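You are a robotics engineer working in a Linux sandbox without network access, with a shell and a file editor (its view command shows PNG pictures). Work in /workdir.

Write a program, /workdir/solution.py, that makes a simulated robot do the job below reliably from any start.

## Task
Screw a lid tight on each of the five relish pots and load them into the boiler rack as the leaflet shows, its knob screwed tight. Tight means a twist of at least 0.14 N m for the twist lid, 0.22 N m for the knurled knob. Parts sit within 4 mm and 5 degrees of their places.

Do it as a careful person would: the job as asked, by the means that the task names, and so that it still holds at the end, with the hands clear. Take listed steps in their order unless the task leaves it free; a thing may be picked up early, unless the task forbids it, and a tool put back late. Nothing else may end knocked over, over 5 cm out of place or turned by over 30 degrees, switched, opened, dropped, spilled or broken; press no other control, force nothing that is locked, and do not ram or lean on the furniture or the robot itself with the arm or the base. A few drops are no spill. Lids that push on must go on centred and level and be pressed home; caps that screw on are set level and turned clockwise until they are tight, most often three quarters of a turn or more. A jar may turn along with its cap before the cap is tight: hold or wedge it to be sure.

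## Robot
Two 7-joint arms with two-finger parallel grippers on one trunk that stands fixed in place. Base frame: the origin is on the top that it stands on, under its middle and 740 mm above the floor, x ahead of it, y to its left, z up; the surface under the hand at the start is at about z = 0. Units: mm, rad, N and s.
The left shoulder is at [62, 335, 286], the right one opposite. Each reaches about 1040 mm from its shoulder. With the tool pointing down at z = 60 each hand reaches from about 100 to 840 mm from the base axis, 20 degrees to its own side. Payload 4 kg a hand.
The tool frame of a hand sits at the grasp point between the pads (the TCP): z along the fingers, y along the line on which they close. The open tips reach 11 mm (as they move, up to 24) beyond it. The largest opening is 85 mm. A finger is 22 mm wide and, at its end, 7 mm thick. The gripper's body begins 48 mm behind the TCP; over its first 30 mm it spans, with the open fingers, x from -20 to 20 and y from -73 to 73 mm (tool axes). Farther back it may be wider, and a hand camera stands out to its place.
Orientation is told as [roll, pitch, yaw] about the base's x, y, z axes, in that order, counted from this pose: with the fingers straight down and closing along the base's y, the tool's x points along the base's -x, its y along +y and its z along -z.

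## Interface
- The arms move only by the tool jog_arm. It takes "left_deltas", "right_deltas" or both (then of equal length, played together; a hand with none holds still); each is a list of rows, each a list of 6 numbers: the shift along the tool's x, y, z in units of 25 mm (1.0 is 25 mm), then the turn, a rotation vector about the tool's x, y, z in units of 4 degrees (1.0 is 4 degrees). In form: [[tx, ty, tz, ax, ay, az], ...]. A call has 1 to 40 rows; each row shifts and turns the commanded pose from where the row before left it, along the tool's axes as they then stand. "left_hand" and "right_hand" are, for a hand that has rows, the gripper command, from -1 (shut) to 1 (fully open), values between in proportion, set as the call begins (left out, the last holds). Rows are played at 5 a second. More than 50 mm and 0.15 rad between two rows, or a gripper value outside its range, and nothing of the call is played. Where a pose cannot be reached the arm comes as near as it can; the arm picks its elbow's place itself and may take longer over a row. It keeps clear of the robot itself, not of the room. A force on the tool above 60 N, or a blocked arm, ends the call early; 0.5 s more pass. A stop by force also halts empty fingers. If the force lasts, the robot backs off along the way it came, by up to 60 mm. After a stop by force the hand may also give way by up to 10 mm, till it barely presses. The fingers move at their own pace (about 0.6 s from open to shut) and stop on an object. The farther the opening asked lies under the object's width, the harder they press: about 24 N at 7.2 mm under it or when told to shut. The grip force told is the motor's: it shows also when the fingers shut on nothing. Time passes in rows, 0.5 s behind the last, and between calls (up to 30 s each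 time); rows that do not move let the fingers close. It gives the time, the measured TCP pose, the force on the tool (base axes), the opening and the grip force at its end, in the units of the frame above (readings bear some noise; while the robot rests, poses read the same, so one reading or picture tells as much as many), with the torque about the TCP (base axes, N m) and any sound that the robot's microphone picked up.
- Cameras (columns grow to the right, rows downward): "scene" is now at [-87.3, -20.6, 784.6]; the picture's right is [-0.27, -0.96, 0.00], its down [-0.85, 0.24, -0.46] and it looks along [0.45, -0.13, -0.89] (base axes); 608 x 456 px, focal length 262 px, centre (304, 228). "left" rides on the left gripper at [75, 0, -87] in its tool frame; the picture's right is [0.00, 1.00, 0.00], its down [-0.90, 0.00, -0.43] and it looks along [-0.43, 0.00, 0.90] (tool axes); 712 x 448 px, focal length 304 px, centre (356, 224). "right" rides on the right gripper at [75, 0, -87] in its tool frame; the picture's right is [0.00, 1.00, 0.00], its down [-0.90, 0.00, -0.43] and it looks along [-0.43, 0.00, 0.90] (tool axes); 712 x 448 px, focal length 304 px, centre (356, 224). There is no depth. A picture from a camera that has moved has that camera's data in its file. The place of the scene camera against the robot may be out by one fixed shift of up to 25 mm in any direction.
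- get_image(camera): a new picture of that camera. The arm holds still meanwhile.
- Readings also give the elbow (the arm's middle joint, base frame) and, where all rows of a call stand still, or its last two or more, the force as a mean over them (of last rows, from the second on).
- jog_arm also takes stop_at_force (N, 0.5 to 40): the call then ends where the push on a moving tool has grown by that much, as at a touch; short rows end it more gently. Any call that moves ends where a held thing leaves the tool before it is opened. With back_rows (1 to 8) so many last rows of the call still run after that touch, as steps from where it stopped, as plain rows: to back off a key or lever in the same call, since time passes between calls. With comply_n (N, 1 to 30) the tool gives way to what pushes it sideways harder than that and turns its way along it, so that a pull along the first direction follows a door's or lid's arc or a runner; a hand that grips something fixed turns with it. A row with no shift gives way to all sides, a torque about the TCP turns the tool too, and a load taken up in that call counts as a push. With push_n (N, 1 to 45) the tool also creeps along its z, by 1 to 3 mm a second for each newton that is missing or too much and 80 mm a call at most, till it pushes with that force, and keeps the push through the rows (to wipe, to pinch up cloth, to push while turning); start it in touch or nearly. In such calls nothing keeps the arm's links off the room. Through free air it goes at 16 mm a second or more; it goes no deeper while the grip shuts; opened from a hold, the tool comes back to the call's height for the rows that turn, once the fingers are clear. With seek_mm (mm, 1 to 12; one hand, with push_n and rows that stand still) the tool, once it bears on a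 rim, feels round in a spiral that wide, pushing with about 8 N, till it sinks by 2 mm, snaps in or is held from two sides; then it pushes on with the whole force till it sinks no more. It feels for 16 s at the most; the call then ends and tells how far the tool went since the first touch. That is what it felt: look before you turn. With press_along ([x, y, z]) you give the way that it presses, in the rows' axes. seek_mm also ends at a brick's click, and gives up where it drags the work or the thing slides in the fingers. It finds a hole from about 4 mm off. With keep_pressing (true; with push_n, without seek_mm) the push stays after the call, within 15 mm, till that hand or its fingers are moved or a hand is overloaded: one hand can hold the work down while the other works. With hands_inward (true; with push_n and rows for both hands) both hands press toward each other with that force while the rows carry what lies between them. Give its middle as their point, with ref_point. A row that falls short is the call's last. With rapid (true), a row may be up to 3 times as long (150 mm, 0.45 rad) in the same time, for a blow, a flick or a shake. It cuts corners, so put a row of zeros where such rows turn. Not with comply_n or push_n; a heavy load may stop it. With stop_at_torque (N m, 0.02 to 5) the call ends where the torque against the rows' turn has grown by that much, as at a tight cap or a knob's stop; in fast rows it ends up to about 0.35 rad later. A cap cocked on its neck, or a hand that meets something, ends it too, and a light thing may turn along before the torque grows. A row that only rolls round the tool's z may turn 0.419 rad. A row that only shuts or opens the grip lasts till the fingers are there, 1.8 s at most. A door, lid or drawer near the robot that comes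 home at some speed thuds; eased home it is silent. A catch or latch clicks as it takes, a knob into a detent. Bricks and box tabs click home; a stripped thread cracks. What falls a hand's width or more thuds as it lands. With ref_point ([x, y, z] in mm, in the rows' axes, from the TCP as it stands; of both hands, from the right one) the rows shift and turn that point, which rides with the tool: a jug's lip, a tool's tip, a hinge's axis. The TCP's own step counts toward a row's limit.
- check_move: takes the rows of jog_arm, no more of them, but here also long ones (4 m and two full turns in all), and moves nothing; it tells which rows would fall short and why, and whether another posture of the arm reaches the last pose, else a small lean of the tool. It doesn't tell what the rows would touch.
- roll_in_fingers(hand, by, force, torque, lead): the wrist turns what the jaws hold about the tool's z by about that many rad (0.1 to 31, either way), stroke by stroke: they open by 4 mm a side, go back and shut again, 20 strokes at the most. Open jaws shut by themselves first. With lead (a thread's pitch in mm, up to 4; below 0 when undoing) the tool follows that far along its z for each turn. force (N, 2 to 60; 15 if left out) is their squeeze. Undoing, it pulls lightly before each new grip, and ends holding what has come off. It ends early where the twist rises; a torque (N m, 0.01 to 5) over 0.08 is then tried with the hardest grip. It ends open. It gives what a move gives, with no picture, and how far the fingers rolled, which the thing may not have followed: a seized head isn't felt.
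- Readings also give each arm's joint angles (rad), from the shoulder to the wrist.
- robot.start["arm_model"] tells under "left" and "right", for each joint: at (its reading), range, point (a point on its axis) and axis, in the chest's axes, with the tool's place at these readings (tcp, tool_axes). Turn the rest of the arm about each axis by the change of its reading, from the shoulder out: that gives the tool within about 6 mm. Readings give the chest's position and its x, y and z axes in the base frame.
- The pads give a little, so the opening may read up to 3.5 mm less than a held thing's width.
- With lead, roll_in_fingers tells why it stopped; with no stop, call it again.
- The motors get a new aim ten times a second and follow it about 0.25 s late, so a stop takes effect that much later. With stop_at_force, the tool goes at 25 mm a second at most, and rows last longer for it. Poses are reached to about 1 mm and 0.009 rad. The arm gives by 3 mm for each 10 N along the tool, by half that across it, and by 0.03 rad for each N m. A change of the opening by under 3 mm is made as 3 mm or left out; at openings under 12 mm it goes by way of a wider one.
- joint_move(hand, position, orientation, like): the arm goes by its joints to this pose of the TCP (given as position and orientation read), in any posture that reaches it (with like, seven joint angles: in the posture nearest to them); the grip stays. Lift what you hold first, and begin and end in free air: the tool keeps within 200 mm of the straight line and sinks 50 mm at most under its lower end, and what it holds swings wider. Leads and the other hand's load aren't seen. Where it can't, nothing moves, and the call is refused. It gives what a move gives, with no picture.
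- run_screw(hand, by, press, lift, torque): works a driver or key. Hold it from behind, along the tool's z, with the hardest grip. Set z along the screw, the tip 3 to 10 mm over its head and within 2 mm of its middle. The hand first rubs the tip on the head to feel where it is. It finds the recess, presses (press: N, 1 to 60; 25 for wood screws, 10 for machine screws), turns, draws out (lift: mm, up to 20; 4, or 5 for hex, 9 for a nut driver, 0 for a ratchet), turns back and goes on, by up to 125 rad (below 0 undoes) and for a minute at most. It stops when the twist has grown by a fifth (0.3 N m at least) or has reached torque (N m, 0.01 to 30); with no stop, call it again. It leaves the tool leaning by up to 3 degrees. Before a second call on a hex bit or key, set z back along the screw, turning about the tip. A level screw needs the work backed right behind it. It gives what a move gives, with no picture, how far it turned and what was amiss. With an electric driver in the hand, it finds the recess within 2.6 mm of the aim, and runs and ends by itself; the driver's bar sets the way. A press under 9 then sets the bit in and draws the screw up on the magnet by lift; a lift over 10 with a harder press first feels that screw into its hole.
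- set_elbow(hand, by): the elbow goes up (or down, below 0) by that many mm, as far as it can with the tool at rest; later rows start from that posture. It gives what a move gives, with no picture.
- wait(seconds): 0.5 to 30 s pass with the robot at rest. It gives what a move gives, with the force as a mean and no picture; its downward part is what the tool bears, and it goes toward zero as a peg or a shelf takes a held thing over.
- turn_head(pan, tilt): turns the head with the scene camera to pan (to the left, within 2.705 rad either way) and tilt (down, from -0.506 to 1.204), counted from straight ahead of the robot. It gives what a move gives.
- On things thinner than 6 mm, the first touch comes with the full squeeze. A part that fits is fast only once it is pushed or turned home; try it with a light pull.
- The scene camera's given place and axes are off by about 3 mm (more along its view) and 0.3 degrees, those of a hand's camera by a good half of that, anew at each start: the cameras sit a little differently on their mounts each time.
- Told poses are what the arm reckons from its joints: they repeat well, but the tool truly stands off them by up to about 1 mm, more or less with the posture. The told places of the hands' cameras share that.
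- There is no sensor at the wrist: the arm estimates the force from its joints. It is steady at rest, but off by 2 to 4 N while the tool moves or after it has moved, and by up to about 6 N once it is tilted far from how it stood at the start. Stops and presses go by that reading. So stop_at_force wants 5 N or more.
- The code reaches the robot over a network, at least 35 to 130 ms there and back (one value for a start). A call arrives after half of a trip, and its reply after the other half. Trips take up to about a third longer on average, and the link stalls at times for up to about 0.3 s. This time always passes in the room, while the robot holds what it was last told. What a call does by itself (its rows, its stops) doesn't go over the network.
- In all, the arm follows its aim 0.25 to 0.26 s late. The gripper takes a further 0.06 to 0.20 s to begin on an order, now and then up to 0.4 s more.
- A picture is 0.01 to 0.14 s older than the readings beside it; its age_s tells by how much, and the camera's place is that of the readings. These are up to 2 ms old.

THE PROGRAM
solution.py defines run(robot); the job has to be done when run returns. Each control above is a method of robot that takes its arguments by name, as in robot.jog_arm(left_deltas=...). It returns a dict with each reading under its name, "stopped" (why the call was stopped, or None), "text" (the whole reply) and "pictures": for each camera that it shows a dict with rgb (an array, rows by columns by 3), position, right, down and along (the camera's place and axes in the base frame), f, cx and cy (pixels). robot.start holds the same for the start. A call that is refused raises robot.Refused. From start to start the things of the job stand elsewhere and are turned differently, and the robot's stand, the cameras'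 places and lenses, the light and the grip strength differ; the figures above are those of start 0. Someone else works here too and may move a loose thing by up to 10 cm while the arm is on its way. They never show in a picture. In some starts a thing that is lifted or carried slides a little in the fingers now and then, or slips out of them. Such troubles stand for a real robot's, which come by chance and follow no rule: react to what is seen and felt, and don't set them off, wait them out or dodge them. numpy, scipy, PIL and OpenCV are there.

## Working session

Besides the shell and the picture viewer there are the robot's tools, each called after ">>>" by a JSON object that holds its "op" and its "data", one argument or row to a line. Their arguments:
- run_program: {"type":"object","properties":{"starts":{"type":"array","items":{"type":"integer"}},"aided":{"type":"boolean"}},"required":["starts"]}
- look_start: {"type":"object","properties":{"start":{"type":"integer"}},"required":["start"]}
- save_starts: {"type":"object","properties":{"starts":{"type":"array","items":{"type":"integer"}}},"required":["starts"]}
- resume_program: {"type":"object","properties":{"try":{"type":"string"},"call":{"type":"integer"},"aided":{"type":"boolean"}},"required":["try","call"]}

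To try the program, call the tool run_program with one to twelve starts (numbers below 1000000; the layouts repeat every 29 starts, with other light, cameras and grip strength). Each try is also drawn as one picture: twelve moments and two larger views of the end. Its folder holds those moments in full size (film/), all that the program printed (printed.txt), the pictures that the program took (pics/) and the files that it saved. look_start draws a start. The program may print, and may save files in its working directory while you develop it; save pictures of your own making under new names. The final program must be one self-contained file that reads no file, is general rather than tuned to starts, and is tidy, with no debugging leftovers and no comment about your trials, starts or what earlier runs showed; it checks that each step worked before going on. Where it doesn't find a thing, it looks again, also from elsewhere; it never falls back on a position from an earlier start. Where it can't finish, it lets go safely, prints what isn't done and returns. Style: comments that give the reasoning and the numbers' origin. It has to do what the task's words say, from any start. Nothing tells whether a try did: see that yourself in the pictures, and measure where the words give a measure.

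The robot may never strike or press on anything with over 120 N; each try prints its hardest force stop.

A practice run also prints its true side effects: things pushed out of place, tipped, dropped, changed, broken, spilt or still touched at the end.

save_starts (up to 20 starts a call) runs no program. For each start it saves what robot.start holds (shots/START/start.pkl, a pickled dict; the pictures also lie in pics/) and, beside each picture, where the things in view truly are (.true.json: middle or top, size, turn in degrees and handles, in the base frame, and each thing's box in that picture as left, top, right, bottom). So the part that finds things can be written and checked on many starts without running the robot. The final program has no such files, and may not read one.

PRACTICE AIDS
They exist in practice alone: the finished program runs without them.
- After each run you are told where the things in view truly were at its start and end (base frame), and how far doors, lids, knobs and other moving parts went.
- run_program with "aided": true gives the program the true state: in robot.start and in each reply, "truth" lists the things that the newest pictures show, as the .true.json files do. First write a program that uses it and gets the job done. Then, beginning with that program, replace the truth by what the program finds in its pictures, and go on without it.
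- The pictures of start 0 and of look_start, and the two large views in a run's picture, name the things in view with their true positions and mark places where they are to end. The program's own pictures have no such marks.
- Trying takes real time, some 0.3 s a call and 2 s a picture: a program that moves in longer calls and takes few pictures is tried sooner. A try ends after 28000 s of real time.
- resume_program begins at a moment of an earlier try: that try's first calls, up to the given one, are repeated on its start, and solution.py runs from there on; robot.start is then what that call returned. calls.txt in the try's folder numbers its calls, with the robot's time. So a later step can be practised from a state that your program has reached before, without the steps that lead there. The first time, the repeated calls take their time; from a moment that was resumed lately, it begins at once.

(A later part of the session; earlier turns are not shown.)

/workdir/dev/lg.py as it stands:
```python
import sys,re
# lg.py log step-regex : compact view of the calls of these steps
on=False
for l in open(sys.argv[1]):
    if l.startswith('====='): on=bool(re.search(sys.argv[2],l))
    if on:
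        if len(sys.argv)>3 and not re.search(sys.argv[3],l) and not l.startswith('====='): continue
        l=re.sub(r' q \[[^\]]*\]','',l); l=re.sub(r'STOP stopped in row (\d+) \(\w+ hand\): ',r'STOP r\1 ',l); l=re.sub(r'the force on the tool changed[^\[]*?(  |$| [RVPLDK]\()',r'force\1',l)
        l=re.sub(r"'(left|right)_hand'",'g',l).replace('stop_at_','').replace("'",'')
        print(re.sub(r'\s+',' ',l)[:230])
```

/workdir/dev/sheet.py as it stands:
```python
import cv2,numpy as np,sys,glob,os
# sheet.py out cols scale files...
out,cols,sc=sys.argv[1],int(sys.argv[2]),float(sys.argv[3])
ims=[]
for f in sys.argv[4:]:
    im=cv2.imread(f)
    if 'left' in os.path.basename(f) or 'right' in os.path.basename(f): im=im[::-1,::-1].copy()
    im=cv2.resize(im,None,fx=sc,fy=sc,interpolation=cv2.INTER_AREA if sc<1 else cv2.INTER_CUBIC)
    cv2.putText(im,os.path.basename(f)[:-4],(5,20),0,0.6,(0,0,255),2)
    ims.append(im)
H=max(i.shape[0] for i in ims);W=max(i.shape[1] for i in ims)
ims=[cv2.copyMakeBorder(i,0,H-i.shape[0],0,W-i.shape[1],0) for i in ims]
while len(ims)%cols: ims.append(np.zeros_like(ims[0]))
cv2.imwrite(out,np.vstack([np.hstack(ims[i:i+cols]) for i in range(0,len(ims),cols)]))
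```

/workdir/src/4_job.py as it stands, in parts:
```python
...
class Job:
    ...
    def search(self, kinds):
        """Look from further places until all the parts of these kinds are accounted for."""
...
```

```bash
cd /workdir; ls runs/018_start15 runs/019_start15; cat runs/019_start15/printed.txt | head -60; python dev/lg.py runs/018_start15/log.txt "lid [12]" "set_lid|tighten_lid" | head -70
```

```text
runs/018_start15:
calls.txt
film
film.png
log.txt
pics
pics.jsonl
printed.txt
solution.py

runs/019_start15:
calls.txt
film
film.png
printed.txt
solution.py
press [285.1 131.1  96.8] [-0.7  1.3 24.1] -0.04 33.2 -38 rack(300,80,0 y-90) ider(298,86,4 y-163)  pot(284,133,4 y152)  lid(284,133,63 y-126)
0 [285.2 131.3  96.8] [ 0.5  2.3 22.7] 0.13 32.8 -42 rack(300,80,0 y-90) ider(298,86,4 y-163)  pot(284,133,4 y152)  lid(284,133,63 y-129)
1 [285.9 130.7  96.6] [-0.6  0.4 24.9] 0.12 33.2 -46 rack(300,80,0 y-90) ider(298,86,4 y-163)  pot(284,133,4 y152)  lid(284,133,63 y-130)
2 [285.9 130.2  96.6] [-0.2  0.4 23.8] 0.18 33.2 -50 rack(300,80,0 y-90) ider(298,86,4 y-163)  pot(284,133,4 y151)  lid(284,133,63 y-132)
3 [285.6 129.5  96.3] [-1.  -0.8 24.8] 0.06 33.6 -54 rack(300,80,0 y-90) ider(299,86,4 y-163)  pot(284,133,4 y151)  lid(284,133,63 y-133)
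4 [286.  129.4  96.1] [ 0.1 -0.3 24.6] 0.13 34.0 -58 rack(300,80,0 y-90) ider(299,86,4 y-163)  pot(284,133,4 y151)  lid(284,133,63 y-133)
5 [286.  129.8  95.2] [ 1.6  0.2 16.7] 0.05 34.0 -62 rack(300,80,0 y-90) ider(299,86,4 y-163)  pot(284,133,4 y151)  lid(284,133,63 y-133)
6 [286.2 130.   91.5] [ 0.7  0.1 18.3] -0.01 39.2 -66 rack(300,80,0 y-90) ider(299,86,4 y-163)  pot(284,133,4 y151)  lid(284,133,63 y-133)
7 [285.8 130.   89.5] [ 0.1  0.  19.7] -0.02 39.2 -70 rack(300,80,0 y-90) ider(299,86,4 y-163)  pot(284,133,4 y151)  lid(284,133,63 y-133)
8 [285.9 130.2  88.3] [-0.1  0.1 22.2] 0.03 39.6 -74 rack(300,80,0 y-90) ider(299,86,4 y-163)  pot(284,133,4 y150)  lid(284,133,63 y-134)
9 [285.8 129.9  87.5] [-0.9  1.2 24.9] 0.17 40.8 -78 rack(300,80,0 y-90) ider(299,86,4 y-163)  pot(284,133,4 y150)  lid(284,133,63 y-135)
10 [285.7 130.   87.3] [-1.   0.7 25.8] 0.13 41.2 -82 rack(300,80,0 y-90) ider(299,86,4 y-163)  pot(284,133,4 y150)  lid(284,133,63 y-135)
11 [285.7 130.   87.1] [-1.5 -0.1 25.9] 0.09 41.2 -86 rack(300,80,0 y-90) ider(299,86,4 y-163)  pot(284,133,4 y150)  lid(284,133,63 y-136)
12 [285.7 129.9  87.3] [-0.7  1.5 26.3] 0.02 41.2 -90 rack(300,80,0 y-90) ider(299,86,4 y-163)  pot(284,133,4 y150)  lid(284,133,63 y-137)
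13 [285.7 130.1  87.4] [-0.3 -0.3 24.7] -0.05 40.8 -94 rack(300,80,0 y-90) ider(299,86,4 y-163)  pot(284,133,4 y149)  lid(284,133,63 y-138)
back [285.7 129.9  87.7] [ 0.3  1.1 25. ] -0.14 40.4 -88 rack(300,80,0 y-90) ider(299,86,4 y-163)  pot(284,133,4 y150)  lid(284,133,63 y-137)
up [284.7 132.4 101.3] [0.2 0.5 0.4] -0.04 33.6 -88 rack(300,80,0 y-90) ider(299,86,4 y-163)  pot(284,133,4 y150)  lid(284,133,63 y-137)
===== setting lid 1 call 147 real 559 cpu 10 
149 268.7 l set_lid/fetch/pick/travel/take_way dz15 a82 {g: 1.0} [447.9, 70.9, 154.5] F [0.2, 0.8, -0.2] Tz 0.05 w 84.8 0.1 
150 PIC left set_lid/fetch/pick 
151 270.7 l set_lid/fetch/pick/go dz109 a-0 {g: 0.6} [447.8, 71.1, 45.2] F [0.4, 1.3, -0.1] Tz -0.04 w 68.0 0.1 L(448,71,0 y-12 t0) 
152 PIC left set_lid/fetch/pick 
153 272.7 l set_lid/fetch/pick/feel dz21 a-0 {force: 7} [448.0, 70.9, 23.3] F [-0.3, 1.4, 0.1] Tz 0.02 w 68.0 0.1 L(448,71,0 y-12 t0) 
154 274.4 l set_lid/fetch/pick/grip dz0 a0 {g: -1.0} [447.9, 70.9, 23.4] F [-0.3, 1.5, 0.2] Tz 0.02 w 52.0 34.1 L(448,71,0 y-12 t0) 
155 275.9 l set_lid/fetch/pick/go dz-15 a-0 [448.1, 71.1, 38.6] F [-0.3, 0.9, -1.0] Tz -0.04 w 52.0 33.7 L(448,71,15 y-12 t0) 
157 280.1 l set_lid/bring/travel/take_way dz-166 a-56 [283.2, 132.7, 204.4] F [1.4, 0.9, 1.6] Tz -0.07 w 52.0 33.3 
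158 PIC left set_lid/bring/check_hold 
159 282.2 l set_lid/insert/go dz102 a0 [284.2, 133.2, 102.3] F [1.0, 1.8, 0.4] Tz 0.18 w 52.0 33.1 P(284,133,4 y161 t0) L(284,134,79 y44 t0) 
160 284.5 l set_lid/insert/feel dz16 a0 {force: 7} [284.2, 133.5, 89.2] F [1.3, 1.7, 1.1] Tz -0.06 w 52.0 34.2 STOP r8 force P(284,134,4 y161 t0) L(284,134,66 y44 t0) 
161 286.0 l set_lid/press dz0 a0 {push_n: 6} [284.2, 133.5, 89.2] F [0.5, 2.5, 6.3] Tz -0.09 w 52.0 33.2 P(284,134,4 y161 t0) L(284,134,66 y44 t0) 
162 291.0 l set_lid/spin dz0 a170 {push_n: 6} [284.1, 132.5, 86.5] F [-0.2, 2.5, 5.0] Tz 0.13 w 52.0 33.8 P(284,133,4 y152 t0) L(284,133,63 y-126 t0) 
163 291.8 l set_lid dz-2 a0 [284.1, 132.6, 86.6] F [0.6, 1.9, -0.6] Tz 0.05 w 52.0 33.7 P(284,133,4 y152 t0) L(284,133,63 y-126 t0) 
164 292.9 l set_lid/let_go/grip dz0 a0 {g: 0.39} [284.1, 132.5, 86.5] F [0.7, 1.7, -1.1] Tz 0.06 w 59.2 0.0 P(284,133,4 y152 t0) L(284,133,63 y-126 t0) 
===== tightening lid 1 call 164 real 652 cpu 12 
165 294.1 l tighten_lid/go dz-24 a0 [283.9, 132.9, 110.6] F [1.2, 1.8, -1.2] Tz -0.03 w 59.2 0.1 P(284,133,4 y152 t0) L(284,133,63 y-126 t0) 
166 298.8 l tighten_lid/go dz9 a-125 {g: -0.2} [283.9, 133.1, 101.6] F [1.9, -0.3, 0.1] Tz 0.1 w 34.0 0.1 P(284,133,4 y152 t0) L(284,133,63 y-126 t0) 
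167 300.0 l tighten_lid/go dz-0 a-0 [283.9, 133.1, 101.7] F [2.0, -0.4, 0.0] Tz 0.08 w 34.0 0.2 P(284,133,4 y152 t0) L(284,133,63 y-126 t0) 
168 301.1 l tighten_lid/go dz-0 a-0 [283.9, 132.1, 101.6] F [2.1, 0.0, -0.3] Tz 0.08 w 34.0 0.1 P(284,133,4 y152 t0) L(284,133,63 y-126 t0) 
169 302.3 l tighten_lid/go dz-0 a-0 [283.9, 132.1, 101.7] F [2.0, 0.0, -0.4] Tz 0.07 w 34.0 0.0 P(284,133,4 y152 t0) L(284,133,63 y-126 t0) 
170 303.9 l tighten_lid/feel dz9 a-0 {force: 7} [284.1, 131.9, 97.6] F [1.7, -0.4, 0.6] Tz 0.04 w 34.0 0.1 STOP r5 force P(284,133,4 y152 t0) L(284,133,63 y-126 t0) 
171 306.1 l tighten_lid/press dz0 a0 {push_n: 25} [285.0, 131.0, 96.8] F [-0.7, 1.3, 24.1] Tz -0.04 w 33.2 3.8 P(284,133,4 y152 t0) L(284,133,63 y-126 t0) 
172 307.0 l tighten_lid/spin dz0 a70 {push_n: 25, torque: 0.17} [285.1, 130.9, 97.8] F [1.6, 0.6, 3.0] Tz -0.04 w 31.6 0.0 STOP r2 the torque grew by the amount asked; the commanded pose is now the measured one P(284,133,4 y152 t0
173 308.6 l tighten_lid/spin dz0 a12 {push_n: 25} [286.8, 129.4, 97.1] F [0.7, 1.9, 23.6] Tz 0.24 w 32.8 3.9 P(284,133,4 y152 t0) L(284,133,63 y-132 t0) 
174 309.5 l tighten_lid dz-22 a0 [285.1, 131.4, 104.6] F [0.6, 0.8, -0.8] Tz -0.02 w 34.4 0.1 STOP r3 the held thing left the tool; the commanded pose is now the measured one P(284,133,4 y152 t0) L(284,133,63 y-132 t0) 
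175 310.9 l tighten_lid/go dz-45 a-0 [285.1, 131.3, 150.2] F [0.7, 1.2, -0.8] Tz -0.09 w 34.4 0.0 
===== setting lid 2 call 175 real 697 cpu 12 
177 314.8 l set_lid/fetch/pick/travel/take_way dz-3 a10 {g: 1.0} [282.2, -76.1, 153.5] F [1.0, 0.8, -0.7] Tz -0.11 w 85.2 0.0 
178 PIC left set_lid/fetch/pick 
179 316.6 l set_lid/fetch/pick/go dz108 a-0 {g: 0.6} [281.6, -75.8, 45.4] F [-0.1, 0.6, 0.5] Tz 0.05 w 68.4 0.1 L(282,-76,0 y-157 t0) 
180 PIC left set_lid/fetch/pick 
181 318.6 l set_lid/fetch/pick/feel dz21 a-0 {force: 7} [281.7, -76.2, 22.9] F [-1.0, 0.3, 1.1] Tz 0.08 w 68.4 0.1 L(282,-76,0 y-157 t0) 
182 320.0 l set_lid/fetch/pick/grip dz0 a0 {g: -1.0} [282.2, -76.2, 23.5] F [-0.8, 0.6, 0.7] Tz -0.03 w 52.4 34.0 L(282,-76,0 y-157 t0) 
183 321.6 l set_lid/fetch/pick/go dz-15 a0 [281.9, -75.9, 38.4] F [-0.5, 1.3, -0.3] Tz 0.01 w 52.4 34.2 L(282,-75,15 y-157 t0) 
185 325.7 l set_lid/bring/travel/take_way dz-166 a-50 [243.0, 81.6, 205.2] F [0.5, 0.5, -0.8] Tz -0.06 w 52.4 33.5 
186 PIC left set_lid/bring/check_hold 
187 327.7 l set_lid/insert/go dz103 a-0 [243.6, 81.4, 102.2] F [0.4, 0.7, 0.1] Tz 0.01 w 52.4 33.7 P(243,82,4 y22 t0) L(243,82,79 y-107 t0) 
188 328.9 l set_lid/insert/go dz-0 a-0 [243.6, 81.4, 102.3] F [0.3, 0.6, 0.2] Tz 0.0 w 52.4 34.3 P(243,82,4 y22 t0) L(243,82,79 y-107 t0) 
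189 330.0 l set_lid/insert/go dz-0 a-0 [243.6, 81.5, 102.3] F [0.2, 0.7, 0.0] Tz 0.0 w 52.4 33.1 P(243,82,4 y22 t0) L(243,82,79 y-107 t0) 
190 331.2 l set_lid/insert/go dz-0 a-0 [243.6, 81.5, 102.3] F [0.2, 0.6, 0.2] Tz 0.02 w 52.4 33.3 P(243,82,4 y22 t0) L(243,82,79 y-107 t0) 
191 333.3 l set_lid/insert/feel dz15 a0 {force: 7} [244.0, 82.2, 89.6] F [0.3, 2.3, 5.8] Tz 0.02 w 52.4 33.8 P(244,83,4 y23 t0) L(244,83,66 y-108 t0) 
192 334.9 l set_lid/press dz0 a0 {push_n: 6} [244.0, 82.1, 89.6] F [0.4, 2.3, 5.9] Tz 0.03 w 52.4 34.3 P(244,83,4 y23 t0) L(244,83,66 y-108 t0) 
193 339.9 l set_lid/spin dz0 a170 {push_n: 6} [244.2, 80.6, 86.6] F [3.0, -0.3, 4.2] Tz 0.1 w 52.0 33.6 P(244,81,4 y11 t0) L(244,81,63 y82 t0) 
194 340.6 l set_lid dz-2 a0 [243.8, 80.7, 86.7] F [3.0, -0.4, 2.1] Tz 0.04 w 52.0 34.7 P(244,81,4 y11 t0) L(244,81,63 y82 t0) 
195 341.8 l set_lid/let_go/grip dz0 a0 {g: 0.39} [242.6, 81.6, 85.7] F [1.2, 0.3, -0.5] Tz -0.03 w 59.2 0.0 P(244,81,4 y11 t0) L(244,81,63 y82 t0) 
===== tightening lid 2 call 195 real 789 cpu 13 
196 342.9 l tighten_lid/go dz-26 a0 [243.3, 82.0, 111.8] F [0.7, 1.1, -0.9] Tz -0.09 w 59.2 0.1 P(244,81,4 y11 t0) L(244,81,63 y82 t0) 
197 347.7 l tighten_lid/go dz9 a-125 {g: -0.2} [244.7, 81.0, 102.7] F [0.4, 1.3, 0.1] Tz 0.08 w 34.0 0.1 P(244,81,4 y11 t0) L(244,81,63 y82 t0) 
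198 349.3 l tighten_lid/feel dz9 a-0 {force: 7} [245.1, 80.2, 97.8] F [-0.2, 0.6, 1.1] Tz -0.04 w 34.0 0.2 STOP r5 force P(244,81,4 y11 t0) L(244,81,63 y82 t0) 
199 351.4 l tighten_lid/press dz0 a0 {push_n: 25} [245.2, 79.0, 97.1] F [-1.6, 2.9, 22.7] Tz 0.03 w 33.2 3.1 P(244,81,4 y11 t0) L(244,81,63 y82 t0) 
200 352.6 l tighten_lid/spin dz0 a70 {push_n: 25, torque: 0.17} [245.7, 79.0, 97.6] F [0.3, 1.5, 2.2] Tz -0.02 w 31.6 0.2 STOP r3 the torque grew by the amount asked; the commanded pose is now the measured one P(244,81,4 y11 t0) L
201 354.0 l tighten_lid/spin dz0 a12 {push_n: 25} [246.5, 76.6, 96.9] F [-0.3, 1.0, 23.6] Tz 0.24 w 33.2 3.4 P(244,81,4 y11 t0) L(244,81,63 y73 t0) 
202 354.9 l tighten_lid dz-22 a0 [245.8, 79.3, 104.8] F [1.8, 0.3, -0.6] Tz -0.11 w 32.4 0.0 STOP r3 the held thing left the tool; the commanded pose is now the measured one P(244,81,4 y11 t0) L(244,81,63 y73 t0) 
203 356.2 l tighten_lid/go dz-45 a-0 [245.7, 79.7, 149.8] F [1.0, 0.4, 0.5] Tz -0.11 w 34.8 0.0 
```

```bash
cd /workdir; for r in 009_start27 010_start27 012_start27; do echo == $r; cat runs/$r/printed.txt | cut -c1-200 | head -70; done
```

```text
== 009_start27
go left [350. 335. 300.] err [-0.8 -1.2  1.2] [ 0.29 -0.   -0.21] None t 116.6 F [1.0, -1.7, 1.9] T [0.37, 0.16, -0.03] w 60.7 0.0
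go right [ 263. -180.  220.] err [-0.5  0.3  0. ] [-0.29  0.   -0.15] None t 118.4 F [-0.3, -0.9, 1.1] T [0.28, 0.0, 0.12] w 85.1 0.0
go right [ 263. -180.   80.] err [-0.1  0.2  0.3] [ 0.4  -0.11 -0.1 ] None t 119.9 F [0.3, -0.7, -1.2] T [0.16, 0.03, 0.19] w 85.1 0.1
   fine 122.3 [263.0, -179.4, 79.4] [-0.005, 0.0, -2.485] F [-0.2, -0.2, 0.7] T [0.12, -0.05, 0.19] w 85.1 0.0  []
   grip 70.0 124.1 [263.2, -180.4, 79.2] [-0.005, 0.0, -2.485] F [-1.1, 0.5, 0.8] T [0.02, -0.13, 0.24] w 70.4 0.1  []
go right [ 263.  -180.    21.9] err [ 0.1 -0.1  0.4] [-0.11 -0.11  0.13] None t 125.1 F [-1.5, -1.6, 0.4] T [0.35, -0.18, 0.29] w 70.4 0.1
   fine 127.5 [263.1, -179.9, 21.8] [0.003, 0.002, -2.487] F [0.4, -1.4, -0.7] T [0.4, 0.14, 0.28] w 70.4 0.0  []
   grip 0.0 129.6 [263.2, -179.9, 21.8] [0.003, 0.002, -2.487] F [0.4, -1.5, -0.6] T [0.41, 0.14, 0.28] w 51.7 42.2  []
go right [ 263. -180.  140.] err [0.7 0.4 0.6] [ 0.23 -0.17  0.25] None t 130.8 F [-0.2, -1.6, 1.8] T [0.26, 0.01, 0.26] w 51.7 42.3
go right [219. -20. 140.] err [-1.   0.2  0.1] [ 0.   0.  -0.1] None t 136.3 F [0.5, -0.2, -0.2] T [0.13, 0.07, 0.27] w 51.7 41.8
[0.372, 0.548, -1.012, 2.053, 0.614, 0.876, 1.819]
go right [219.  -20.   99.9] err [-0.5 -0.7 -0.5] [ 0.   0.  -0.1] None t 137.7 F [-1.1, -0.9, -0.1] T [0.15, -0.07, 0.2] w 51.7 41.4
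   fine 140.2 [219.6, -19.5, 99.4] [0.0, 0.0, 0.41] F [-0.1, 0.1, 0.5] T [0.05, 0.02, 0.2] w 51.7 42.2  []
   rel 20 0 {'stop_at_force': 6} 143.2 [219.3, -20.4, 87.9] [0.002, 0.0, 0.41] F [0.1, -0.8, 1.1] T [0.11, 0.06, 0.18] w 51.7 41.7 stopped in row 10 (right hand): the force on the tool changed by as m
       [('relish pot', [219.0, -21.0, 38.0], -35.0, 0), ('twist lid', [219.0, -20.0, 72.0], 58.0, 0)]
       [('boiler rack', [275.0, -17.0, 52.0], -97.0, 0), ('ring divider', [273.0, -12.0, 30.0], -160.0, 0)]
   rel 0 20 {'push_n': 10} 144.6 [219.5, -20.3, 87.4] [0.002, 0.002, 0.065] F [-1.0, -3.8, 13.0] T [0.21, 0.2, 0.27] w 51.7 42.0  []
       [('relish pot', [219.0, -20.0, 38.0], -35.0, 0), ('twist lid', [219.0, -20.0, 71.0], 38.0, 0)]
   rel 0 20 {'push_n': 10} 146.0 [219.7, -20.2, 87.2] [0.002, 0.0, -0.283] F [-0.6, -1.6, 9.5] T [-0.02, -0.03, 0.18] w 51.7 42.0  []
       [('relish pot', [219.0, -20.0, 38.0], -35.0, 0), ('twist lid', [219.0, -20.0, 71.0], 18.0, 0)]
   rel 0 20 {'push_n': 10} 147.4 [219.7, -20.1, 86.9] [0.002, 0.0, -0.632] F [-1.3, -2.1, 9.1] T [0.16, -0.03, 0.23] w 51.7 41.2  []
       [('relish pot', [219.0, -20.0, 38.0], -35.0, 0), ('twist lid', [219.0, -20.0, 71.0], -2.0, 0)]
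   rel 0 20 {'push_n': 10} 148.9 [219.5, -19.8, 86.5] [0.004, 0.0, -0.981] F [-0.5, -2.3, 8.2] T [0.24, 0.11, 0.28] w 51.7 41.8  []
       [('relish pot', [219.0, -20.0, 38.0], -35.0, 0), ('twist lid', [219.0, -20.0, 70.0], -22.0, 0)]
   rel 0 20 {'push_n': 10} 150.3 [219.6, -19.6, 86.2] [0.004, 0.0, -1.327] F [0.0, -2.7, 10.0] T [0.23, 0.18, 0.33] w 51.7 41.7  []
       [('relish pot', [219.0, -20.0, 38.0], -36.0, 0), ('twist lid', [219.0, -20.0, 70.0], -42.0, 0)]
   rel 0 20 {'push_n': 10} 151.7 [219.9, -19.7, 85.7] [0.003, 0.0, -1.679] F [-1.1, -3.2, 10.0] T [0.09, -0.05, 0.25] w 51.7 41.9  []
       [('relish pot', [219.0, -20.0, 38.0], -36.0, 0), ('twist lid', [219.0, -20.0, 70.0], -62.0, 0)]
   rel 0 20 {'push_n': 10} 153.2 [220.0, -19.6, 85.4] [0.004, 0.0, -2.025] F [-0.6, -2.8, 9.2] T [0.25, 0.04, 0.24] w 51.7 41.8  []
       [('relish pot', [220.0, -20.0, 38.0], -36.0, 0), ('twist lid', [219.0, -20.0, 69.0], -82.0, 0)]
   rel 0 20 {'push_n': 10} 154.6 [219.9, -19.4, 85.3] [0.004, 0.002, -2.374] F [-0.6, -3.6, 9.2] T [0.2, 0.04, 0.4] w 51.7 41.7  []
       [('relish pot', [219.0, -20.0, 38.0], -36.0, 0), ('twist lid', [219.0, -20.0, 69.0], -102.0, 0)]
   rel 0 20 {'push_n': 10} 156.1 [220.3, -19.3, 85.1] [0.0, 0.003, -2.719] F [0.3, -2.6, 9.7] T [0.07, -0.18, 0.18] w 51.7 41.7  []
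       [('relish pot', [220.0, -20.0, 38.0], -44.0, 0), ('twist lid', [220.0, -20.0, 69.0], -122.0, 0)]
   rel 0 20 {'push_n': 10} 157.6 [220.8, -19.6, 84.9] [0.0, 0.004, -3.068] F [1.0, -2.3, 11.3] T [0.04, 0.05, 0.3] w 51.7 41.7  []
       [('relish pot', [220.0, -20.0, 38.0], -61.0, 0), ('twist lid', [220.0, -20.0, 69.0], -142.0, 0)]
   rel 0 20 {'push_n': 10} 159.0 [219.7, -19.8, 84.8] [-0.002, 0.002, 2.862] F [-1.1, -2.6, 10.4] T [0.07, -0.03, 0.29] w 51.7 41.5  []
       [('relish pot', [219.0, -20.0, 38.0], -81.0, 0), ('twist lid', [219.0, -20.0, 69.0], -162.0, 0)]
   rel 0 20 {'push_n': 10} 160.6 [219.9, -19.7, 84.7] [-0.003, 0.003, 2.517] F [1.0, -1.8, 8.6] T [0.1, 0.07, 0.44] w 51.7 42.0  []
       [('relish pot', [219.0, -20.0, 38.0], -100.0, 0), ('twist lid', [219.0, -20.0, 69.0], 178.0, 0)]
   rel 0 20 {'push_n': 10} 162.1 [220.4, -18.8, 84.7] [-0.002, 0.0, 2.164] F [-0.4, -1.7, 12.0] T [0.16, -0.02, 0.29] w 51.7 42.0  []
       [('relish pot', [220.0, -19.0, 38.0], -120.0, 0), ('twist lid', [220.0, -19.0, 69.0], 158.0, 0)]
   rel 0 20 {'push_n': 10} 163.5 [219.9, -19.1, 84.7] [-0.002, 0.0, 1.815] F [-1.3, -0.3, 8.9] T [0.11, 0.08, 0.32] w 51.7 42.3  []
       [('relish pot', [219.0, -19.0, 38.0], -140.0, 0), ('twist lid', [219.0, -19.0, 69.0], 138.0, 0)]
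[1.459, 0.485, 0.49, 2.152, -0.405, 0.59, -2.004]
== 010_start27
   wait 164.4 [220.0, -18.8, 84.6] [-0.003, -0.002, 1.815] F [0.1, -0.7, 10.5] T [-0.06, -0.07, 0.23] w 51.7 41.8  []
      lid [219.0, -19.0, 69.0] 138.0 0 pot [219.0, -19.0, 38.0] -140.0 rel -82.0
   grip 60.0 166.9 [219.9, -19.1, 84.6] [-0.003, 0.0, 1.814] F [0.4, -1.0, 1.5] T [0.09, -0.01, 0.17] w 60.7 0.0  []
   wait 168.0 [219.9, -19.1, 84.6] [-0.003, 0.0, 1.814] F [0.4, -1.0, 1.5] T [0.1, -0.02, 0.17] w 60.7 0.0  []
      lid [219.0, -19.0, 69.0] 138.0 0 pot [219.0, -19.0, 38.0] -140.0 rel -82.0
PUSH 10
   rel 0 -30 {} 169.3 [219.2, -20.1, 81.0] [-0.002, 0.002, 2.337] F [0.5, -1.8, 1.1] T [0.4, 0.1, 0.31] w 60.7 0.1  []
go right [219.6 -19.2  85.3] err [ 0.4  0.1 -0.5] [-0.    0.    0.23] None t 170.3 F [0.6, -0.8, 1.1] T [0.1, 0.19, 0.29] w 60.7 0.0
   rel 0 -8 {} 171.3 [219.8, -19.3, 84.9] [0.0, 0.002, 2.469] F [-0.2, -0.2, 0.3] T [0.22, 0.08, 0.17] w 60.7 0.0  []
   rel 0 8 {} 172.5 [220.0, -19.4, 85.3] [-0.002, 0.002, 2.335] F [0.3, -1.5, 0.0] T [0.38, 0.25, 0.12] w 60.7 0.2  []
   grip 0.0 174.3 [220.1, -19.4, 85.2] [-0.002, 0.002, 2.337] F [0.2, -1.6, 0.2] T [0.38, 0.24, 0.13] w 52.4 41.6  []
   rel 0 0 {'push_n': 10} 176.6 [220.2, -19.2, 85.1] [-0.002, 0.002, 2.337] F [-0.4, -3.1, 7.8] T [0.31, 0.27, 0.12] w 52.4 42.0  []
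   rel 0 15 {'push_n': 10} 178.2 [220.4, -17.4, 85.2] [0.0, 0.0, 2.08] F [-2.4, -1.6, 9.6] T [0.3, -0.19, 0.28] w 52.4 41.8  []
      lid [219.0, -17.0, 69.0] 124.0 0 pot [219.0, -17.0, 38.0] -155.0 rel -81.0
   rel 0 15 {'push_n': 10} 179.8 [220.1, -17.6, 85.1] [-0.002, 0.0, 1.82] F [-1.5, -1.5, 11.5] T [0.07, -0.05, 0.21] w 52.4 41.7  []
      lid [219.0, -18.0, 69.0] 109.0 0 pot [219.0, -18.0, 38.0] -169.0 rel -82.0
   wait 181.0 [220.2, -17.6, 85.1] [-0.002, -0.002, 1.815] F [-1.9, -0.8, 9.4] T [-0.05, -0.14, 0.16] w 52.4 40.9  []
      lid [219.0, -18.0, 69.0] 109.0 0 pot [219.0, -18.0, 38.0] -169.0 rel -82.0
   grip 60.0 183.1 [220.1, -17.7, 85.1] [-0.004, -0.002, 1.815] F [-0.6, -0.4, -0.7] T [0.02, -0.13, 0.06] w 60.1 0.1  []
      lid [219.0, -18.0, 69.0] 109.0 0 pot [219.0, -18.0, 38.0] -170.0 rel -81.0
PUSH 15
   rel 0 -30 {} 184.3 [219.7, -19.9, 80.3] [-0.002, 0.002, 2.335] F [-0.3, -1.4, -0.1] T [0.17, -0.06, 0.12] w 60.1 0.0  []
go right [219.6 -19.2  85.3] err [0.4 0.9 0.9] [0.17 0.   0.06] None t 185.1 F [-0.1, -1.8, -0.1] T [0.38, 0.06, 0.24] w 60.1 0.1
   rel 0 -8 {} 186.2 [220.0, -18.4, 85.9] [0.002, 0.007, 2.472] F [0.9, -0.4, -1.1] T [0.17, 0.19, 0.09] w 60.1 0.0  []
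   rel 0 8 {} 187.4 [219.9, -18.3, 85.8] [0.002, 0.005, 2.337] F [0.0, -0.6, 1.5] T [0.19, 0.01, 0.19] w 60.1 0.0  []
   grip 0.0 189.3 [220.0, -17.8, 86.1] [0.002, 0.005, 2.333] F [0.3, -0.6, 1.9] T [0.21, -0.35, 0.13] w 52.4 41.3  []
   rel 0 0 {'push_n': 15} 191.5 [220.4, -17.7, 85.9] [0.004, 0.0, 2.332] F [-1.0, -0.5, 13.9] T [-0.03, -0.05, 0.12] w 52.4 41.8  []
   rel 0 15 {'push_n': 15} 193.1 [219.7, -17.2, 85.5] [0.002, -0.004, 2.081] F [-1.2, -0.6, 13.3] T [-0.04, -0.02, 0.39] w 52.4 42.1  []
      lid [218.0, -17.0, 69.0] 95.0 0 pot [218.0, -17.0, 38.0] -178.0 rel -87.0
   rel 0 15 {'push_n': 15} 194.8 [219.4, -16.0, 85.4] [0.0, -0.002, 1.824] F [-0.8, -0.4, 16.7] T [0.1, -0.03, 0.45] w 52.4 41.8  []
      lid [218.0, -16.0, 69.0] 80.0 0 pot [218.0, -16.0, 38.0] 167.0 rel -87.0
   wait 195.9 [219.4, -16.0, 85.4] [0.0, -0.001, 1.819] F [-0.9, -0.3, 16.6] T [0.1, -0.04, 0.32] w 52.4 41.7  []
      lid [219.0, -16.0, 69.0] 80.0 0 pot [219.0, -16.0, 38.0] 167.0 rel -87.0
   grip 60.0 198.0 [219.9, -15.5, 85.5] [0.002, -0.001, 1.819] F [-0.2, -0.3, 0.0] T [0.03, -0.02, 0.23] w 60.5 0.1  []
      lid [218.0, -16.0, 69.0] 80.0 0 pot [218.0, -16.0, 38.0] 167.0 rel -87.0
PUSH 20
   rel 0 -30 {} 199.2 [219.4, -18.9, 78.7] [0.004, 0.002, 2.339] F [-0.4, -1.8, 0.9] T [0.22, 0.02, 0.2] w 60.5 0.0  []
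go right [219.6 -19.2  85.3] err [0.  0.3 0.2] [-0.   -0.    0.11] None t 200.1 F [-0.1, -0.4, -0.8] T [0.18, 0.06, 0.1] w 60.5 0.1
   rel 0 -8 {} 201.1 [219.4, -18.9, 85.2] [0.003, 0.002, 2.475] F [0.1, -0.3, 0.2] T [0.05, 0.13, 0.14] w 60.5 0.0  []
   rel 0 8 {} 202.3 [219.7, -18.8, 85.5] [0.004, 0.002, 2.334] F [-1.5, -0.4, 0.0] T [0.04, -0.16, 0.14] w 60.5 0.1  []
   grip 0.0 204.4 [220.3, -18.5, 85.7] [0.004, 0.002, 2.334] F [-0.7, -0.2, -1.0] T [0.09, -0.02, 0.12] w 51.9 41.6  []
   rel 0 0 {'push_n': 20} 206.6 [220.6, -17.9, 84.9] [-0.002, -0.003, 2.335] F [-0.6, -3.1, 19.5] T [0.01, 0.13, 0.24] w 51.9 41.9  []
   rel 0 15 {'push_n': 20} 208.2 [220.6, -16.3, 83.9] [-0.003, -0.007, 2.084] F [-0.9, -0.5, 18.7] T [0.46, 0.18, 0.45] w 51.9 41.7  []
      lid [218.0, -14.0, 69.0] 65.0 0 pot [218.0, -14.0, 38.0] 152.0 rel -87.0
   rel 0 15 {'push_n': 20} 209.9 [220.3, -16.1, 83.2] [-0.003, -0.009, 1.822] F [-1.5, -0.1, 22.6] T [0.08, 0.12, 0.58] w 51.9 41.8  []
      lid [219.0, -13.0, 69.0] 51.0 0 pot [219.0, -13.0, 38.0] 138.0 rel -87.0
   wait 211.0 [220.3, -16.1, 83.1] [-0.004, -0.009, 1.815] F [-1.6, 0.0, 22.4] T [0.09, 0.12, 0.4] w 51.9 41.8  []
      lid [219.0, -13.0, 69.0] 50.0 0 pot [219.0, -13.0, 38.0] 137.0 rel -87.0
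   grip 60.0 213.5 [219.4, -17.0, 83.1] [-0.004, -0.009, 1.815] F [-0.6, -1.8, 0.5] T [0.27, 0.04, 0.3] w 60.7 0.1  []
      lid [218.0, -15.0, 69.0] 50.0 0 pot [218.0, -15.0, 38.0] 137.0 rel -87.0
PUSH 25
   rel 0 -30 {} 214.8 [220.0, -18.4, 74.4] [0.002, 0.005, 2.339] F [-1.6, -1.1, -0.2] T [0.22, -0.14, 0.18] w 60.7 0.1  []
go right [219.6 -19.2  85.3] err [-0.1 -0.2  0.6] [ 0.11 -0.    0.23] None t 215.6 F [0.0, -2.0, -0.2] T [0.32, -0.04, 0.19] w 60.7 0.0
   rel 0 -8 {} 216.6 [219.4, -19.5, 85.5] [0.002, 0.005, 2.475] F [0.2, -0.7, -0.4] T [0.07, 0.05, 0.18] w 60.7 0.0  []
   rel 0 8 {} 217.9 [219.6, -19.6, 85.8] [0.002, 0.005, 2.334] F [-0.6, -1.4, 1.0] T [0.26, 0.0, 0.12] w 60.7 0.0  []
   grip 0.0 219.9 [219.9, -19.1, 86.2] [-0.003, 0.004, 2.331] F [1.6, 0.1, 0.1] T [0.1, -0.15, 0.16] w 52.4 41.3  []
   rel 0 0 {'push_n': 25} 222.2 [220.8, -17.4, 79.9] [-0.009, -0.005, 2.325] F [-0.6, 0.1, 21.5] T [0.24, -0.09, 0.14] w 51.9 39.7  []
   rel 0 15 {'push_n': 25} 223.8 [220.1, -17.4, 74.9] [0.0, -0.009, 2.082] F [-0.8, -2.6, 22.6] T [0.33, 0.05, 0.63] w 51.7 39.0  []
      lid [217.0, -14.0, 69.0] 43.0 0 pot [217.0, -14.0, 38.0] 130.0 rel -87.0
   rel 0 15 {'push_n': 25} 225.5 [219.1, -15.6, 75.0] [0.003, 0.007, 1.852] F [-3.3, 3.3, 23.7] T [-0.58, 0.02, 1.24] w 51.7 40.0  []
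      lid [217.0, -12.0, 69.0] 30.0 1 pot [217.0, -13.0, 38.0] 117.0 rel -87.0
   wait 226.6 [219.1, -15.5, 75.0] [0.002, 0.005, 1.849] F [-3.9, 3.1, 24.4] T [-0.52, -0.12, 1.12] w 51.7 39.6  []
      lid [217.0, -12.0, 69.0] 30.0 1 pot [217.0, -13.0, 38.0] 117.0 rel -87.0
   grip 60.0 228.7 [219.0, -15.8, 75.1] [0.0, 0.007, 1.852] F [0.5, 0.1, 0.8] T [0.0, 0.11, 0.29] w 60.5 0.0  []
      lid [217.0, -13.0, 69.0] 30.0 0 pot [217.0, -13.0, 38.0] 117.0 rel -87.0
PUSH 30
   rel 0 -30 {} 229.9 [219.9, -20.1, 64.9] [0.002, 0.005, 2.332] F [0.2, -1.5, 2.5] T [0.19, 0.03, 0.15] w 60.5 0.0  []
go right [219.6 -19.2  85.3] err [-0.1  0.8  0.1] [-0.   -0.06  0.23] None t 230.8 F [-0.6, -0.3, 0.3] T [0.14, -0.04, 0.1] w 60.5 0.0
   rel 0 -8 {} 231.8 [219.4, -18.4, 85.4] [0.002, 0.005, 2.478] F [1.0, -1.1, 0.3] T [0.31, 0.13, 0.22] w 60.5 0.0  []
   rel 0 8 {} 233.1 [218.8, -19.0, 85.3] [0.004, 0.005, 2.335] F [-0.8, 0.2, 0.3] T [0.09, 0.0, 0.24] w 60.5 0.1  []
== 012_start27
   grip 60.0 165.8 [219.9, -19.0, 84.6] [-0.003, -0.002, 1.817] F [-0.3, -0.1, 1.6] T [-0.02, -0.11, 0.19] w 60.7 0.0  []
      lid [219.0, -19.0, 69.0] 138.0 0 pot [219.0, -19.0, 38.0] -140.0 rel -82.0
go right [219.5 -19.2 112. ] err [-0.8 -0.9 -3.9] [-0.06  0.4   0.51] None t 166.6 F [0.6, 0.2, -0.2] T [0.03, 0.17, 0.24] w 60.7 0.0
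PUSH 20 36
   grip 36.0 168.2 [218.9, -20.2, 107.8] [-0.002, 0.007, 1.808] F [0.5, 0.2, -0.4] T [0.06, 0.14, 0.23] w 35.6 0.2  []
   rel 0 -30 {} 169.5 [219.0, -19.5, 107.9] [0.002, 0.0, 2.337] F [-1.4, -0.9, 0.3] T [0.25, -0.22, 0.01] w 35.6 0.1  []
go right [219.3 -19.2 101. ] err [-0.2 -0.5  0.9] [ 0.06 -0.    0.23] None t 171.1 F [-0.1, 0.6, 0.5] T [0.1, 0.02, 0.16] w 35.6 0.0
   fine 173.5 [219.1, -19.8, 100.9] [0.001, 0.0, 2.333] F [0.6, -0.4, 1.6] T [0.25, 0.19, 0.22] w 35.6 0.0  []
   rel 8 0 {'stop_at_force': 6} 175.5 [218.9, -19.4, 97.1] [0.001, 0.0, 2.333] F [0.9, -0.9, 3.3] T [0.26, 0.24, 0.27] w 35.6 0.1 stopped in row 6 (right hand): the force on the tool changed by as muc
   rel 0 0 {'push_n': 20} 177.3 [219.2, -19.1, 96.5] [0.001, -0.002, 2.333] F [-1.0, -4.0, 19.6] T [0.09, 0.2, 0.29] w 36.7 3.3  []
   rel 0 15 {'push_n': 20} 179.0 [219.9, -17.7, 96.5] [0.005, 0.0, 2.086] F [-0.2, -3.6, 19.3] T [-0.04, -0.1, 0.29] w 36.7 3.2  []
      lid [219.0, -19.0, 69.0] 132.0 0 pot [219.0, -19.0, 38.0] -141.0 rel -87.0
   rel 0 15 {'push_n': 20} 180.6 [220.1, -17.8, 96.4] [-0.002, -0.005, 1.825] F [-1.1, -1.7, 20.4] T [-0.22, -0.14, 0.29] w 36.7 3.4  []
      lid [219.0, -19.0, 69.0] 131.0 0 pot [219.0, -19.0, 38.0] -142.0 rel -87.0
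   rel -16 0 {} 181.9 [218.7, -19.1, 103.9] [0.002, 0.002, 1.812] F [0.6, -2.3, -0.9] T [0.51, 0.17, 0.18] w 35.6 0.1  []
PUSH 30 36
   grip 36.0 183.3 [218.7, -19.0, 103.8] [0.002, 0.004, 1.812] F [0.7, -2.3, -0.9] T [0.52, 0.17, 0.17] w 35.6 0.0  []
   rel 0 -30 {} 184.5 [218.8, -19.2, 104.1] [0.005, 0.003, 2.342] F [0.3, -0.4, 0.2] T [0.13, -0.04, 0.12] w 35.6 0.0  []
go right [219.3 -19.2 101. ] err [-0.2 -0.3 -0.2] [-0.   -0.    0.23] None t 185.4 F [-0.3, -0.4, 0.7] T [0.17, -0.06, 0.26] w 35.6 0.1
   fine 187.8 [220.0, -19.4, 101.0] [0.005, 0.003, 2.338] F [-0.4, -1.1, 2.1] T [0.31, -0.17, 0.24] w 35.6 0.1  []
   rel 8 0 {'stop_at_force': 6} 189.8 [219.7, -18.9, 97.1] [0.003, 0.003, 2.338] F [1.1, -1.5, 0.6] T [0.32, 0.12, 0.22] w 35.6 0.1 stopped in row 6 (right hand): the force on the tool changed by as m
   rel 0 0 {'push_n': 30} 192.1 [220.8, -17.7, 96.3] [0.002, -0.005, 2.34] F [-1.6, -4.9, 30.2] T [-0.1, 0.12, 0.18] w 34.3 7.2  []
   rel 0 15 {'push_n': 30} 193.8 [221.5, -17.0, 96.1] [0.004, -0.002, 2.089] F [0.5, -5.7, 31.0] T [0.05, 0.24, 0.53] w 34.3 5.6  []
      lid [219.0, -18.0, 68.0] 130.0 0 pot [219.0, -18.0, 38.0] -143.0 rel -87.0
   rel 0 15 {'push_n': 30} 195.4 [221.0, -16.6, 95.9] [-0.002, -0.004, 1.827] F [-0.4, -3.3, 28.4] T [0.24, -0.11, 0.34] w 34.8 5.8  []
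      lid [219.0, -18.0, 69.0] 129.0 0 pot [219.0, -18.0, 38.0] -144.0 rel -87.0
   rel -16 0 {} 196.8 [219.8, -17.8, 96.9] [-0.003, 0.0, 1.822] F [0.5, -0.1, 1.5] T [0.13, 0.15, 0.05] w 36.3 0.0 stopped in row 3 (right hand): the held thing left the tool; the commanded pose is no
PUSH 40 36
   grip 36.0 198.2 [219.8, -17.8, 97.0] [-0.003, 0.0, 1.822] F [0.3, 0.0, 1.2] T [0.12, 0.16, 0.05] w 36.3 0.1  []
   rel 0 -30 {} 199.5 [219.8, -18.0, 97.0] [0.0, 0.002, 2.347] F [-0.3, -0.9, 0.3] T [0.2, 0.08, 0.13] w 36.3 0.0  []
go right [219.3 -19.2 101. ] err [ 0.2 -0.1 -0.4] [0.11 0.   0.17] None t 200.3 F [-0.4, -0.1, -1.1] T [0.1, 0.05, 0.24] w 36.3 0.1
   fine 202.7 [219.6, -19.3, 101.4] [-0.002, 0.002, 2.344] F [-1.3, -0.3, -1.9] T [0.05, -0.06, 0.14] w 36.3 0.0  []
   rel 8 0 {'stop_at_force': 6} 204.6 [219.4, -19.3, 97.1] [0.0, 0.002, 2.344] F [-0.2, -1.5, -0.4] T [0.29, 0.1, 0.25] w 36.3 0.0 stopped in row 6 (right hand): the force on the tool changed by as mu
   rel 0 0 {'push_n': 40} 206.9 [220.2, -17.9, 95.8] [-0.002, 0.0, 2.346] F [-1.5, -6.1, 36.0] T [-0.14, 0.33, 0.17] w 36.1 7.6  []
   rel 0 15 {'push_n': 40} 209.1 [220.8, -17.5, 94.9] [-0.007, -0.002, 2.093] F [0.6, -5.8, 35.4] T [-0.33, 0.27, 0.28] w 38.1 10.0  []
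      lid [219.0, -17.0, 68.0] 127.0 0 pot [219.0, -18.0, 38.0] -146.0 rel -87.0
   rel 0 15 {'push_n': 40} 211.5 [223.2, -14.2, 86.4] [-0.016, -0.01, 1.826] F [2.9, 0.3, 22.9] T [0.24, -0.18, 0.25] w 42.0 13.9  []
      lid [219.0, -17.0, 68.0] 127.0 0 pot [219.0, -17.0, 38.0] -146.0 rel -87.0
   rel -16 0 {} 213.9 [219.8, -18.2, 95.5] [-0.009, -0.005, 1.827] F [-1.4, -2.7, 8.6] T [0.22, -0.17, 0.16] w 36.3 4.6 stopped in row 3 (right hand): the held thing left the tool; the commanded pose 
PUSH 30 30
   grip 30.0 220.2 [220.2, -18.1, 96.7] [-0.009, -0.007, 1.829] F [-0.2, -2.0, 7.1] T [0.14, 0.13, 0.11] w 30.4 0.2  []
   rel 0 -30 {} 221.9 [219.8, -16.1, 97.0] [-0.014, 0.0, 2.351] F [-0.2, 1.3, 9.7] T [0.07, 0.2, 0.19] w 29.9 0.9  []
go right [219.3 -19.2 101. ] err [-0.1 -2.2 -3.2] [-0.23  0.17 -0.12] None t 222.7 F [-0.3, -0.3, -0.4] T [0.23, 0.08, 0.19] w 29.7 0.1
   fine 225.1 [219.4, -19.3, 101.3] [-0.01, 0.003, 2.353] F [-0.6, -1.4, 1.5] T [0.27, 0.02, 0.18] w 29.9 0.0  []
   rel 8 0 {'stop_at_force': 6} 227.1 [219.7, -18.7, 97.5] [-0.008, 0.003, 2.353] F [0.6, -0.8, 1.7] T [0.15, 0.2, 0.26] w 29.9 0.2 stopped in row 6 (right hand): the force on the tool changed by as m
   rel 0 0 {'push_n': 30} 228.9 [220.3, -18.2, 97.0] [-0.009, 0.0, 2.353] F [-1.2, -5.0, 29.5] T [-0.12, 0.29, 0.27] w 30.8 4.5  []
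   rel 0 15 {'push_n': 30} 231.1 [220.9, -18.0, 97.1] [-0.014, -0.005, 2.089] F [-0.7, -4.1, 28.0] T [-0.18, -0.03, 0.28] w 27.9 4.0  []
      lid [219.0, -18.0, 68.0] 131.0 0 pot [219.0, -18.0, 38.0] -142.0 rel -87.0
   rel 0 15 {'push_n': 30} 232.8 [221.3, -16.2, 96.9] [-0.014, -0.012, 1.836] F [0.3, -3.1, 28.2] T [0.16, 0.18, 0.38] w 28.4 3.5  []
      lid [219.0, -17.0, 68.0] 130.0 0 pot [219.0, -18.0, 38.0] -143.0 rel -87.0
   rel -16 0 {} 234.0 [219.0, -18.7, 101.9] [-0.011, -0.009, 1.824] F [-1.0, -0.7, -0.4] T [0.13, -0.1, 0.2] w 30.4 0.1 stopped in row 3 (right hand): the held thing left the tool; the commanded pose 
```

```bash
cd /workdir; cat > dev/lidrel.py <<'E'
import sys,re
for f in sys.argv[1:]:
    print(f); cur=None
    for l in open(f):
        if l.startswith('====='):
            if 'setting lid' in l or 'disc' in l:
                if cur: print('  ',' '.join(cur[1]))
                cur=[None,[]]
            if 'disc' in l: break
        if cur is None: continue
        p=re.search(r'P\((-?\d+),(-?\d+),4 y(-?\d+)',l); q=re.search(r'L\((-?\d+),(-?\d+),(6\d) y(-?\d+)',l)
        if p and q:
            rel=int(p[3])-int(q[4])
            if cur[0] is None: cur[0]=rel; cur[1].append('g'+re.search(r' w \S+ (\S+)',l)[1])
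            if 'spin' in l or 'tighten_lid ' in l: cur[1].append('%d(z%s)'%((rel-cur[0])%360,q[3]))
E
python dev/lidrel.py runs/018_start*/log.txt runs/016_start27/log.txt; cat runs/019_start15/solution.py | sed -n '/^def run/,$p'; cat runs/012_start27/solution.py | tail -30
```

```text
runs/018_start10/log.txt
   g32.4 163(z63) 171(z63) 175(z63) 175(z63)
   g31.9 163(z63) 168(z63) 172(z63) 172(z63)
   g33.9 161(z63) 165(z63) 173(z63) 173(z63)
   g33.3 160(z63) 165(z63) 173(z63) 173(z63)
   g33.6 158(z63) 164(z63) 170(z63) 170(z63)
runs/018_start11/log.txt
   g19.7 163(z63) 168(z63) 176(z63) 176(z63)
   g19.5 160(z63) 164(z63) 171(z63) 171(z63)
   g19.6 156(z63) 163(z63) 174(z63) 174(z63)
   g19.7 166(z63) 168(z63) 171(z63) 171(z63)
   g18.9 162(z63) 177(z63) 180(z63) 180(z63)
runs/018_start15/log.txt
   g34.2 161(z63) 164(z63) 167(z63) 167(z63)
   g33.8 158(z63) 164(z63) 167(z63) 167(z63)
   g34.0 160(z63) 169(z63) 170(z63) 170(z63)
   g33.4 159(z63) 164(z63) 166(z63) 166(z63)
   g33.1 164(z63) 167(z63) 168(z63) 168(z63)
runs/018_start27/log.txt
   g41.7 159(z63) 164(z63) 174(z63) 174(z63)
   g41.2 159(z63) 165(z63) 172(z63) 172(z63)
   g40.3 160(z63) 163(z63) 174(z63) 174(z63)
   g40.9 155(z63) 162(z63) 170(z63) 170(z63)
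   g39.3 153(z63) 161(z63) 171(z63) 171(z63)
runs/016_start27/log.txt
def run(robot):
    link=Link(robot); a=Arm(link,'left'); a.opening=a.opening_sent=34.0
    def show(tag):
        o=link.readings
        tr=' '.join('%s(%d,%d,%d y%d)'%(t['name'][-4:],*t['centre'][:2],t['foot_top_z'][0],t['yaw']) for t in o['truth'] if apart(t['centre'],a.at)<20 or t['name'] in('ring divider','boiler rack'))
        print(tag,a.at,a.reading('wrist_force'),a.reading('ft_torque')[2],a.width,round(np.degrees(a.pose.yaw)),tr)
    a.press(25); show('press')
    for i in range(14):
        a.spin(radians(4),radians(2),push_n=25); show(i)
    a.spin(radians(-6),radians(2),push_n=25); show('back')
    a.play([[0,0,-0.3,0,0,0]]*3); show('up')
        s.call('wait',seconds=0.5)
        p0,R_0=s.pose(h)
        s.call('jog_arm',**{h+'_deltas':s.rows(p0,R_0,np.array(p,float),R)+[[0]*6]*2}); s.show('fine',h)
    def truth(s,name):
        o=s.r.get_image(camera='scene')
        return [t for t in o['truth'] if t['name']==name]
    def rel(s,h,dz=0,turn=0,n=1,**k):
        o=s.call('jog_arm',**{h+'_deltas':[[0,0,dz/n/25,0,0,turn/n/4]]*n},**k); s.show('rel %s %s %s'%(dz,turn,k),h); return o
def tip(w): return 10.7+0.96*(np.sqrt(57.15**2-(37.6-(85-w)/2)**2)-43)
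def run(robot):
    b=X(robot); h='right'
    pot=np.array([219.,-20])
    def near(c=pot,rad=20):
        T={t['name']:t for t in b.st['truth'] if np.hypot(*(np.array(t['centre'][:2])-c))<rad}
        l,p=T['twist lid'],T['relish pot']
        print('      lid',l['centre'],l['yaw'],l['tilt'],'pot',p['centre'],p['yaw'],'rel',(l['yaw']-p['yaw']+180)%360-180)
    robot.get_image(camera='right')
    b.grip(h,60); near()
    b.go(h,[219.5,-19.2,112])
    for N,w in ((20,36),(30,36),(40,36),(30,30)):
        print('PUSH',N,w)
        b.grip(h,w)
        b.rel(h,turn=-30,n=3)
        b.fine(h,[219.3,-19.2,101],b.pose(h)[1])
        b.rel(h,dz=8,n=6,stop_at_force=6)
        b.rel(h,n=6,push_n=N)
        for k in range(2):
            b.rel(h,turn=15,n=5,push_n=N); near()
        b.rel(h,dz=-16,n=3)
    robot.get_image(camera=h)
```

```bash
cd /workdir; ls v | head -100; ls runs/005_start0/pics | head -50; cat runs/018_start15/printed.txt | head; sed -n 1,12p runs/018_start15/calls.txt | cut -c1-200
```

```text
a.png
b.png
sc0.png
sc1.png
sc2.png
sc3.png
sc4.png
000_left.json
000_left.png
000_right.json
000_right.png
000_scene.json
000_scene.png
006_left.json
006_left.png
008_left.json
008_left.png
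013_left.json
013_left.png
016_left.json
016_left.png
018_left.json
018_left.png
026_right.json
026_right.png
028_right.json
028_right.png
030_right.json
030_right.png
035_right.json
035_right.png
038_right.json
038_right.png
043_right.json
043_right.png
045_right.json
045_right.png
050_right.json
050_right.png
053_right.json
053_right.png
055_right.json
055_right.png
table (np.float64(-40.0), np.float64(-530.0)) (np.float64(850.0), np.float64(700.0)) Leaflet(front=array([525.71556944, 154.69945697,   0.        ]), back=array([ 0.99254615, -0.12186934,  0.        ]))
The rack is loaded.
1 1.4 s jog_arm
2 2.9 s jog_arm
3 10.2 s joint_move
4 18.1 s joint_move
5 19.6 s turn_head
6 19.7 s get_image
7 21.5 s turn_head
8 21.6 s get_image
9 23.0 s turn_head
10 23.1 s get_image
11 23.1 s get_image
12 25.3 s jog_arm
```

```bash
cd /workdir; ls runs/002_start1/pics runs/004_start0/pics pics | head -70; ls runs/005_start0/pics/*.png | wc -l; python dev/sheet.py v/a.png 4 0.5 runs/004_start0/pics/*.png; python - <<'E'
import cv2
print(cv2.imread('/workdir/v/a.png').shape)
E
```

```text
pics:

runs/002_start1/pics:
000_left.json
000_left.png
000_right.json
000_right.png
000_scene.json
000_scene.png

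runs/004_start0/pics:
000_left.json
000_left.png
000_right.json
000_right.png
000_scene.json
000_scene.png
006_left.json
006_left.png
008_left.json
008_left.png
010_left.json
010_left.png
012_left.json
012_left.png
015_left.json
015_left.png
017_left.json
017_left.png
019_left.json
019_left.png
18
(684, 1424, 3)
```

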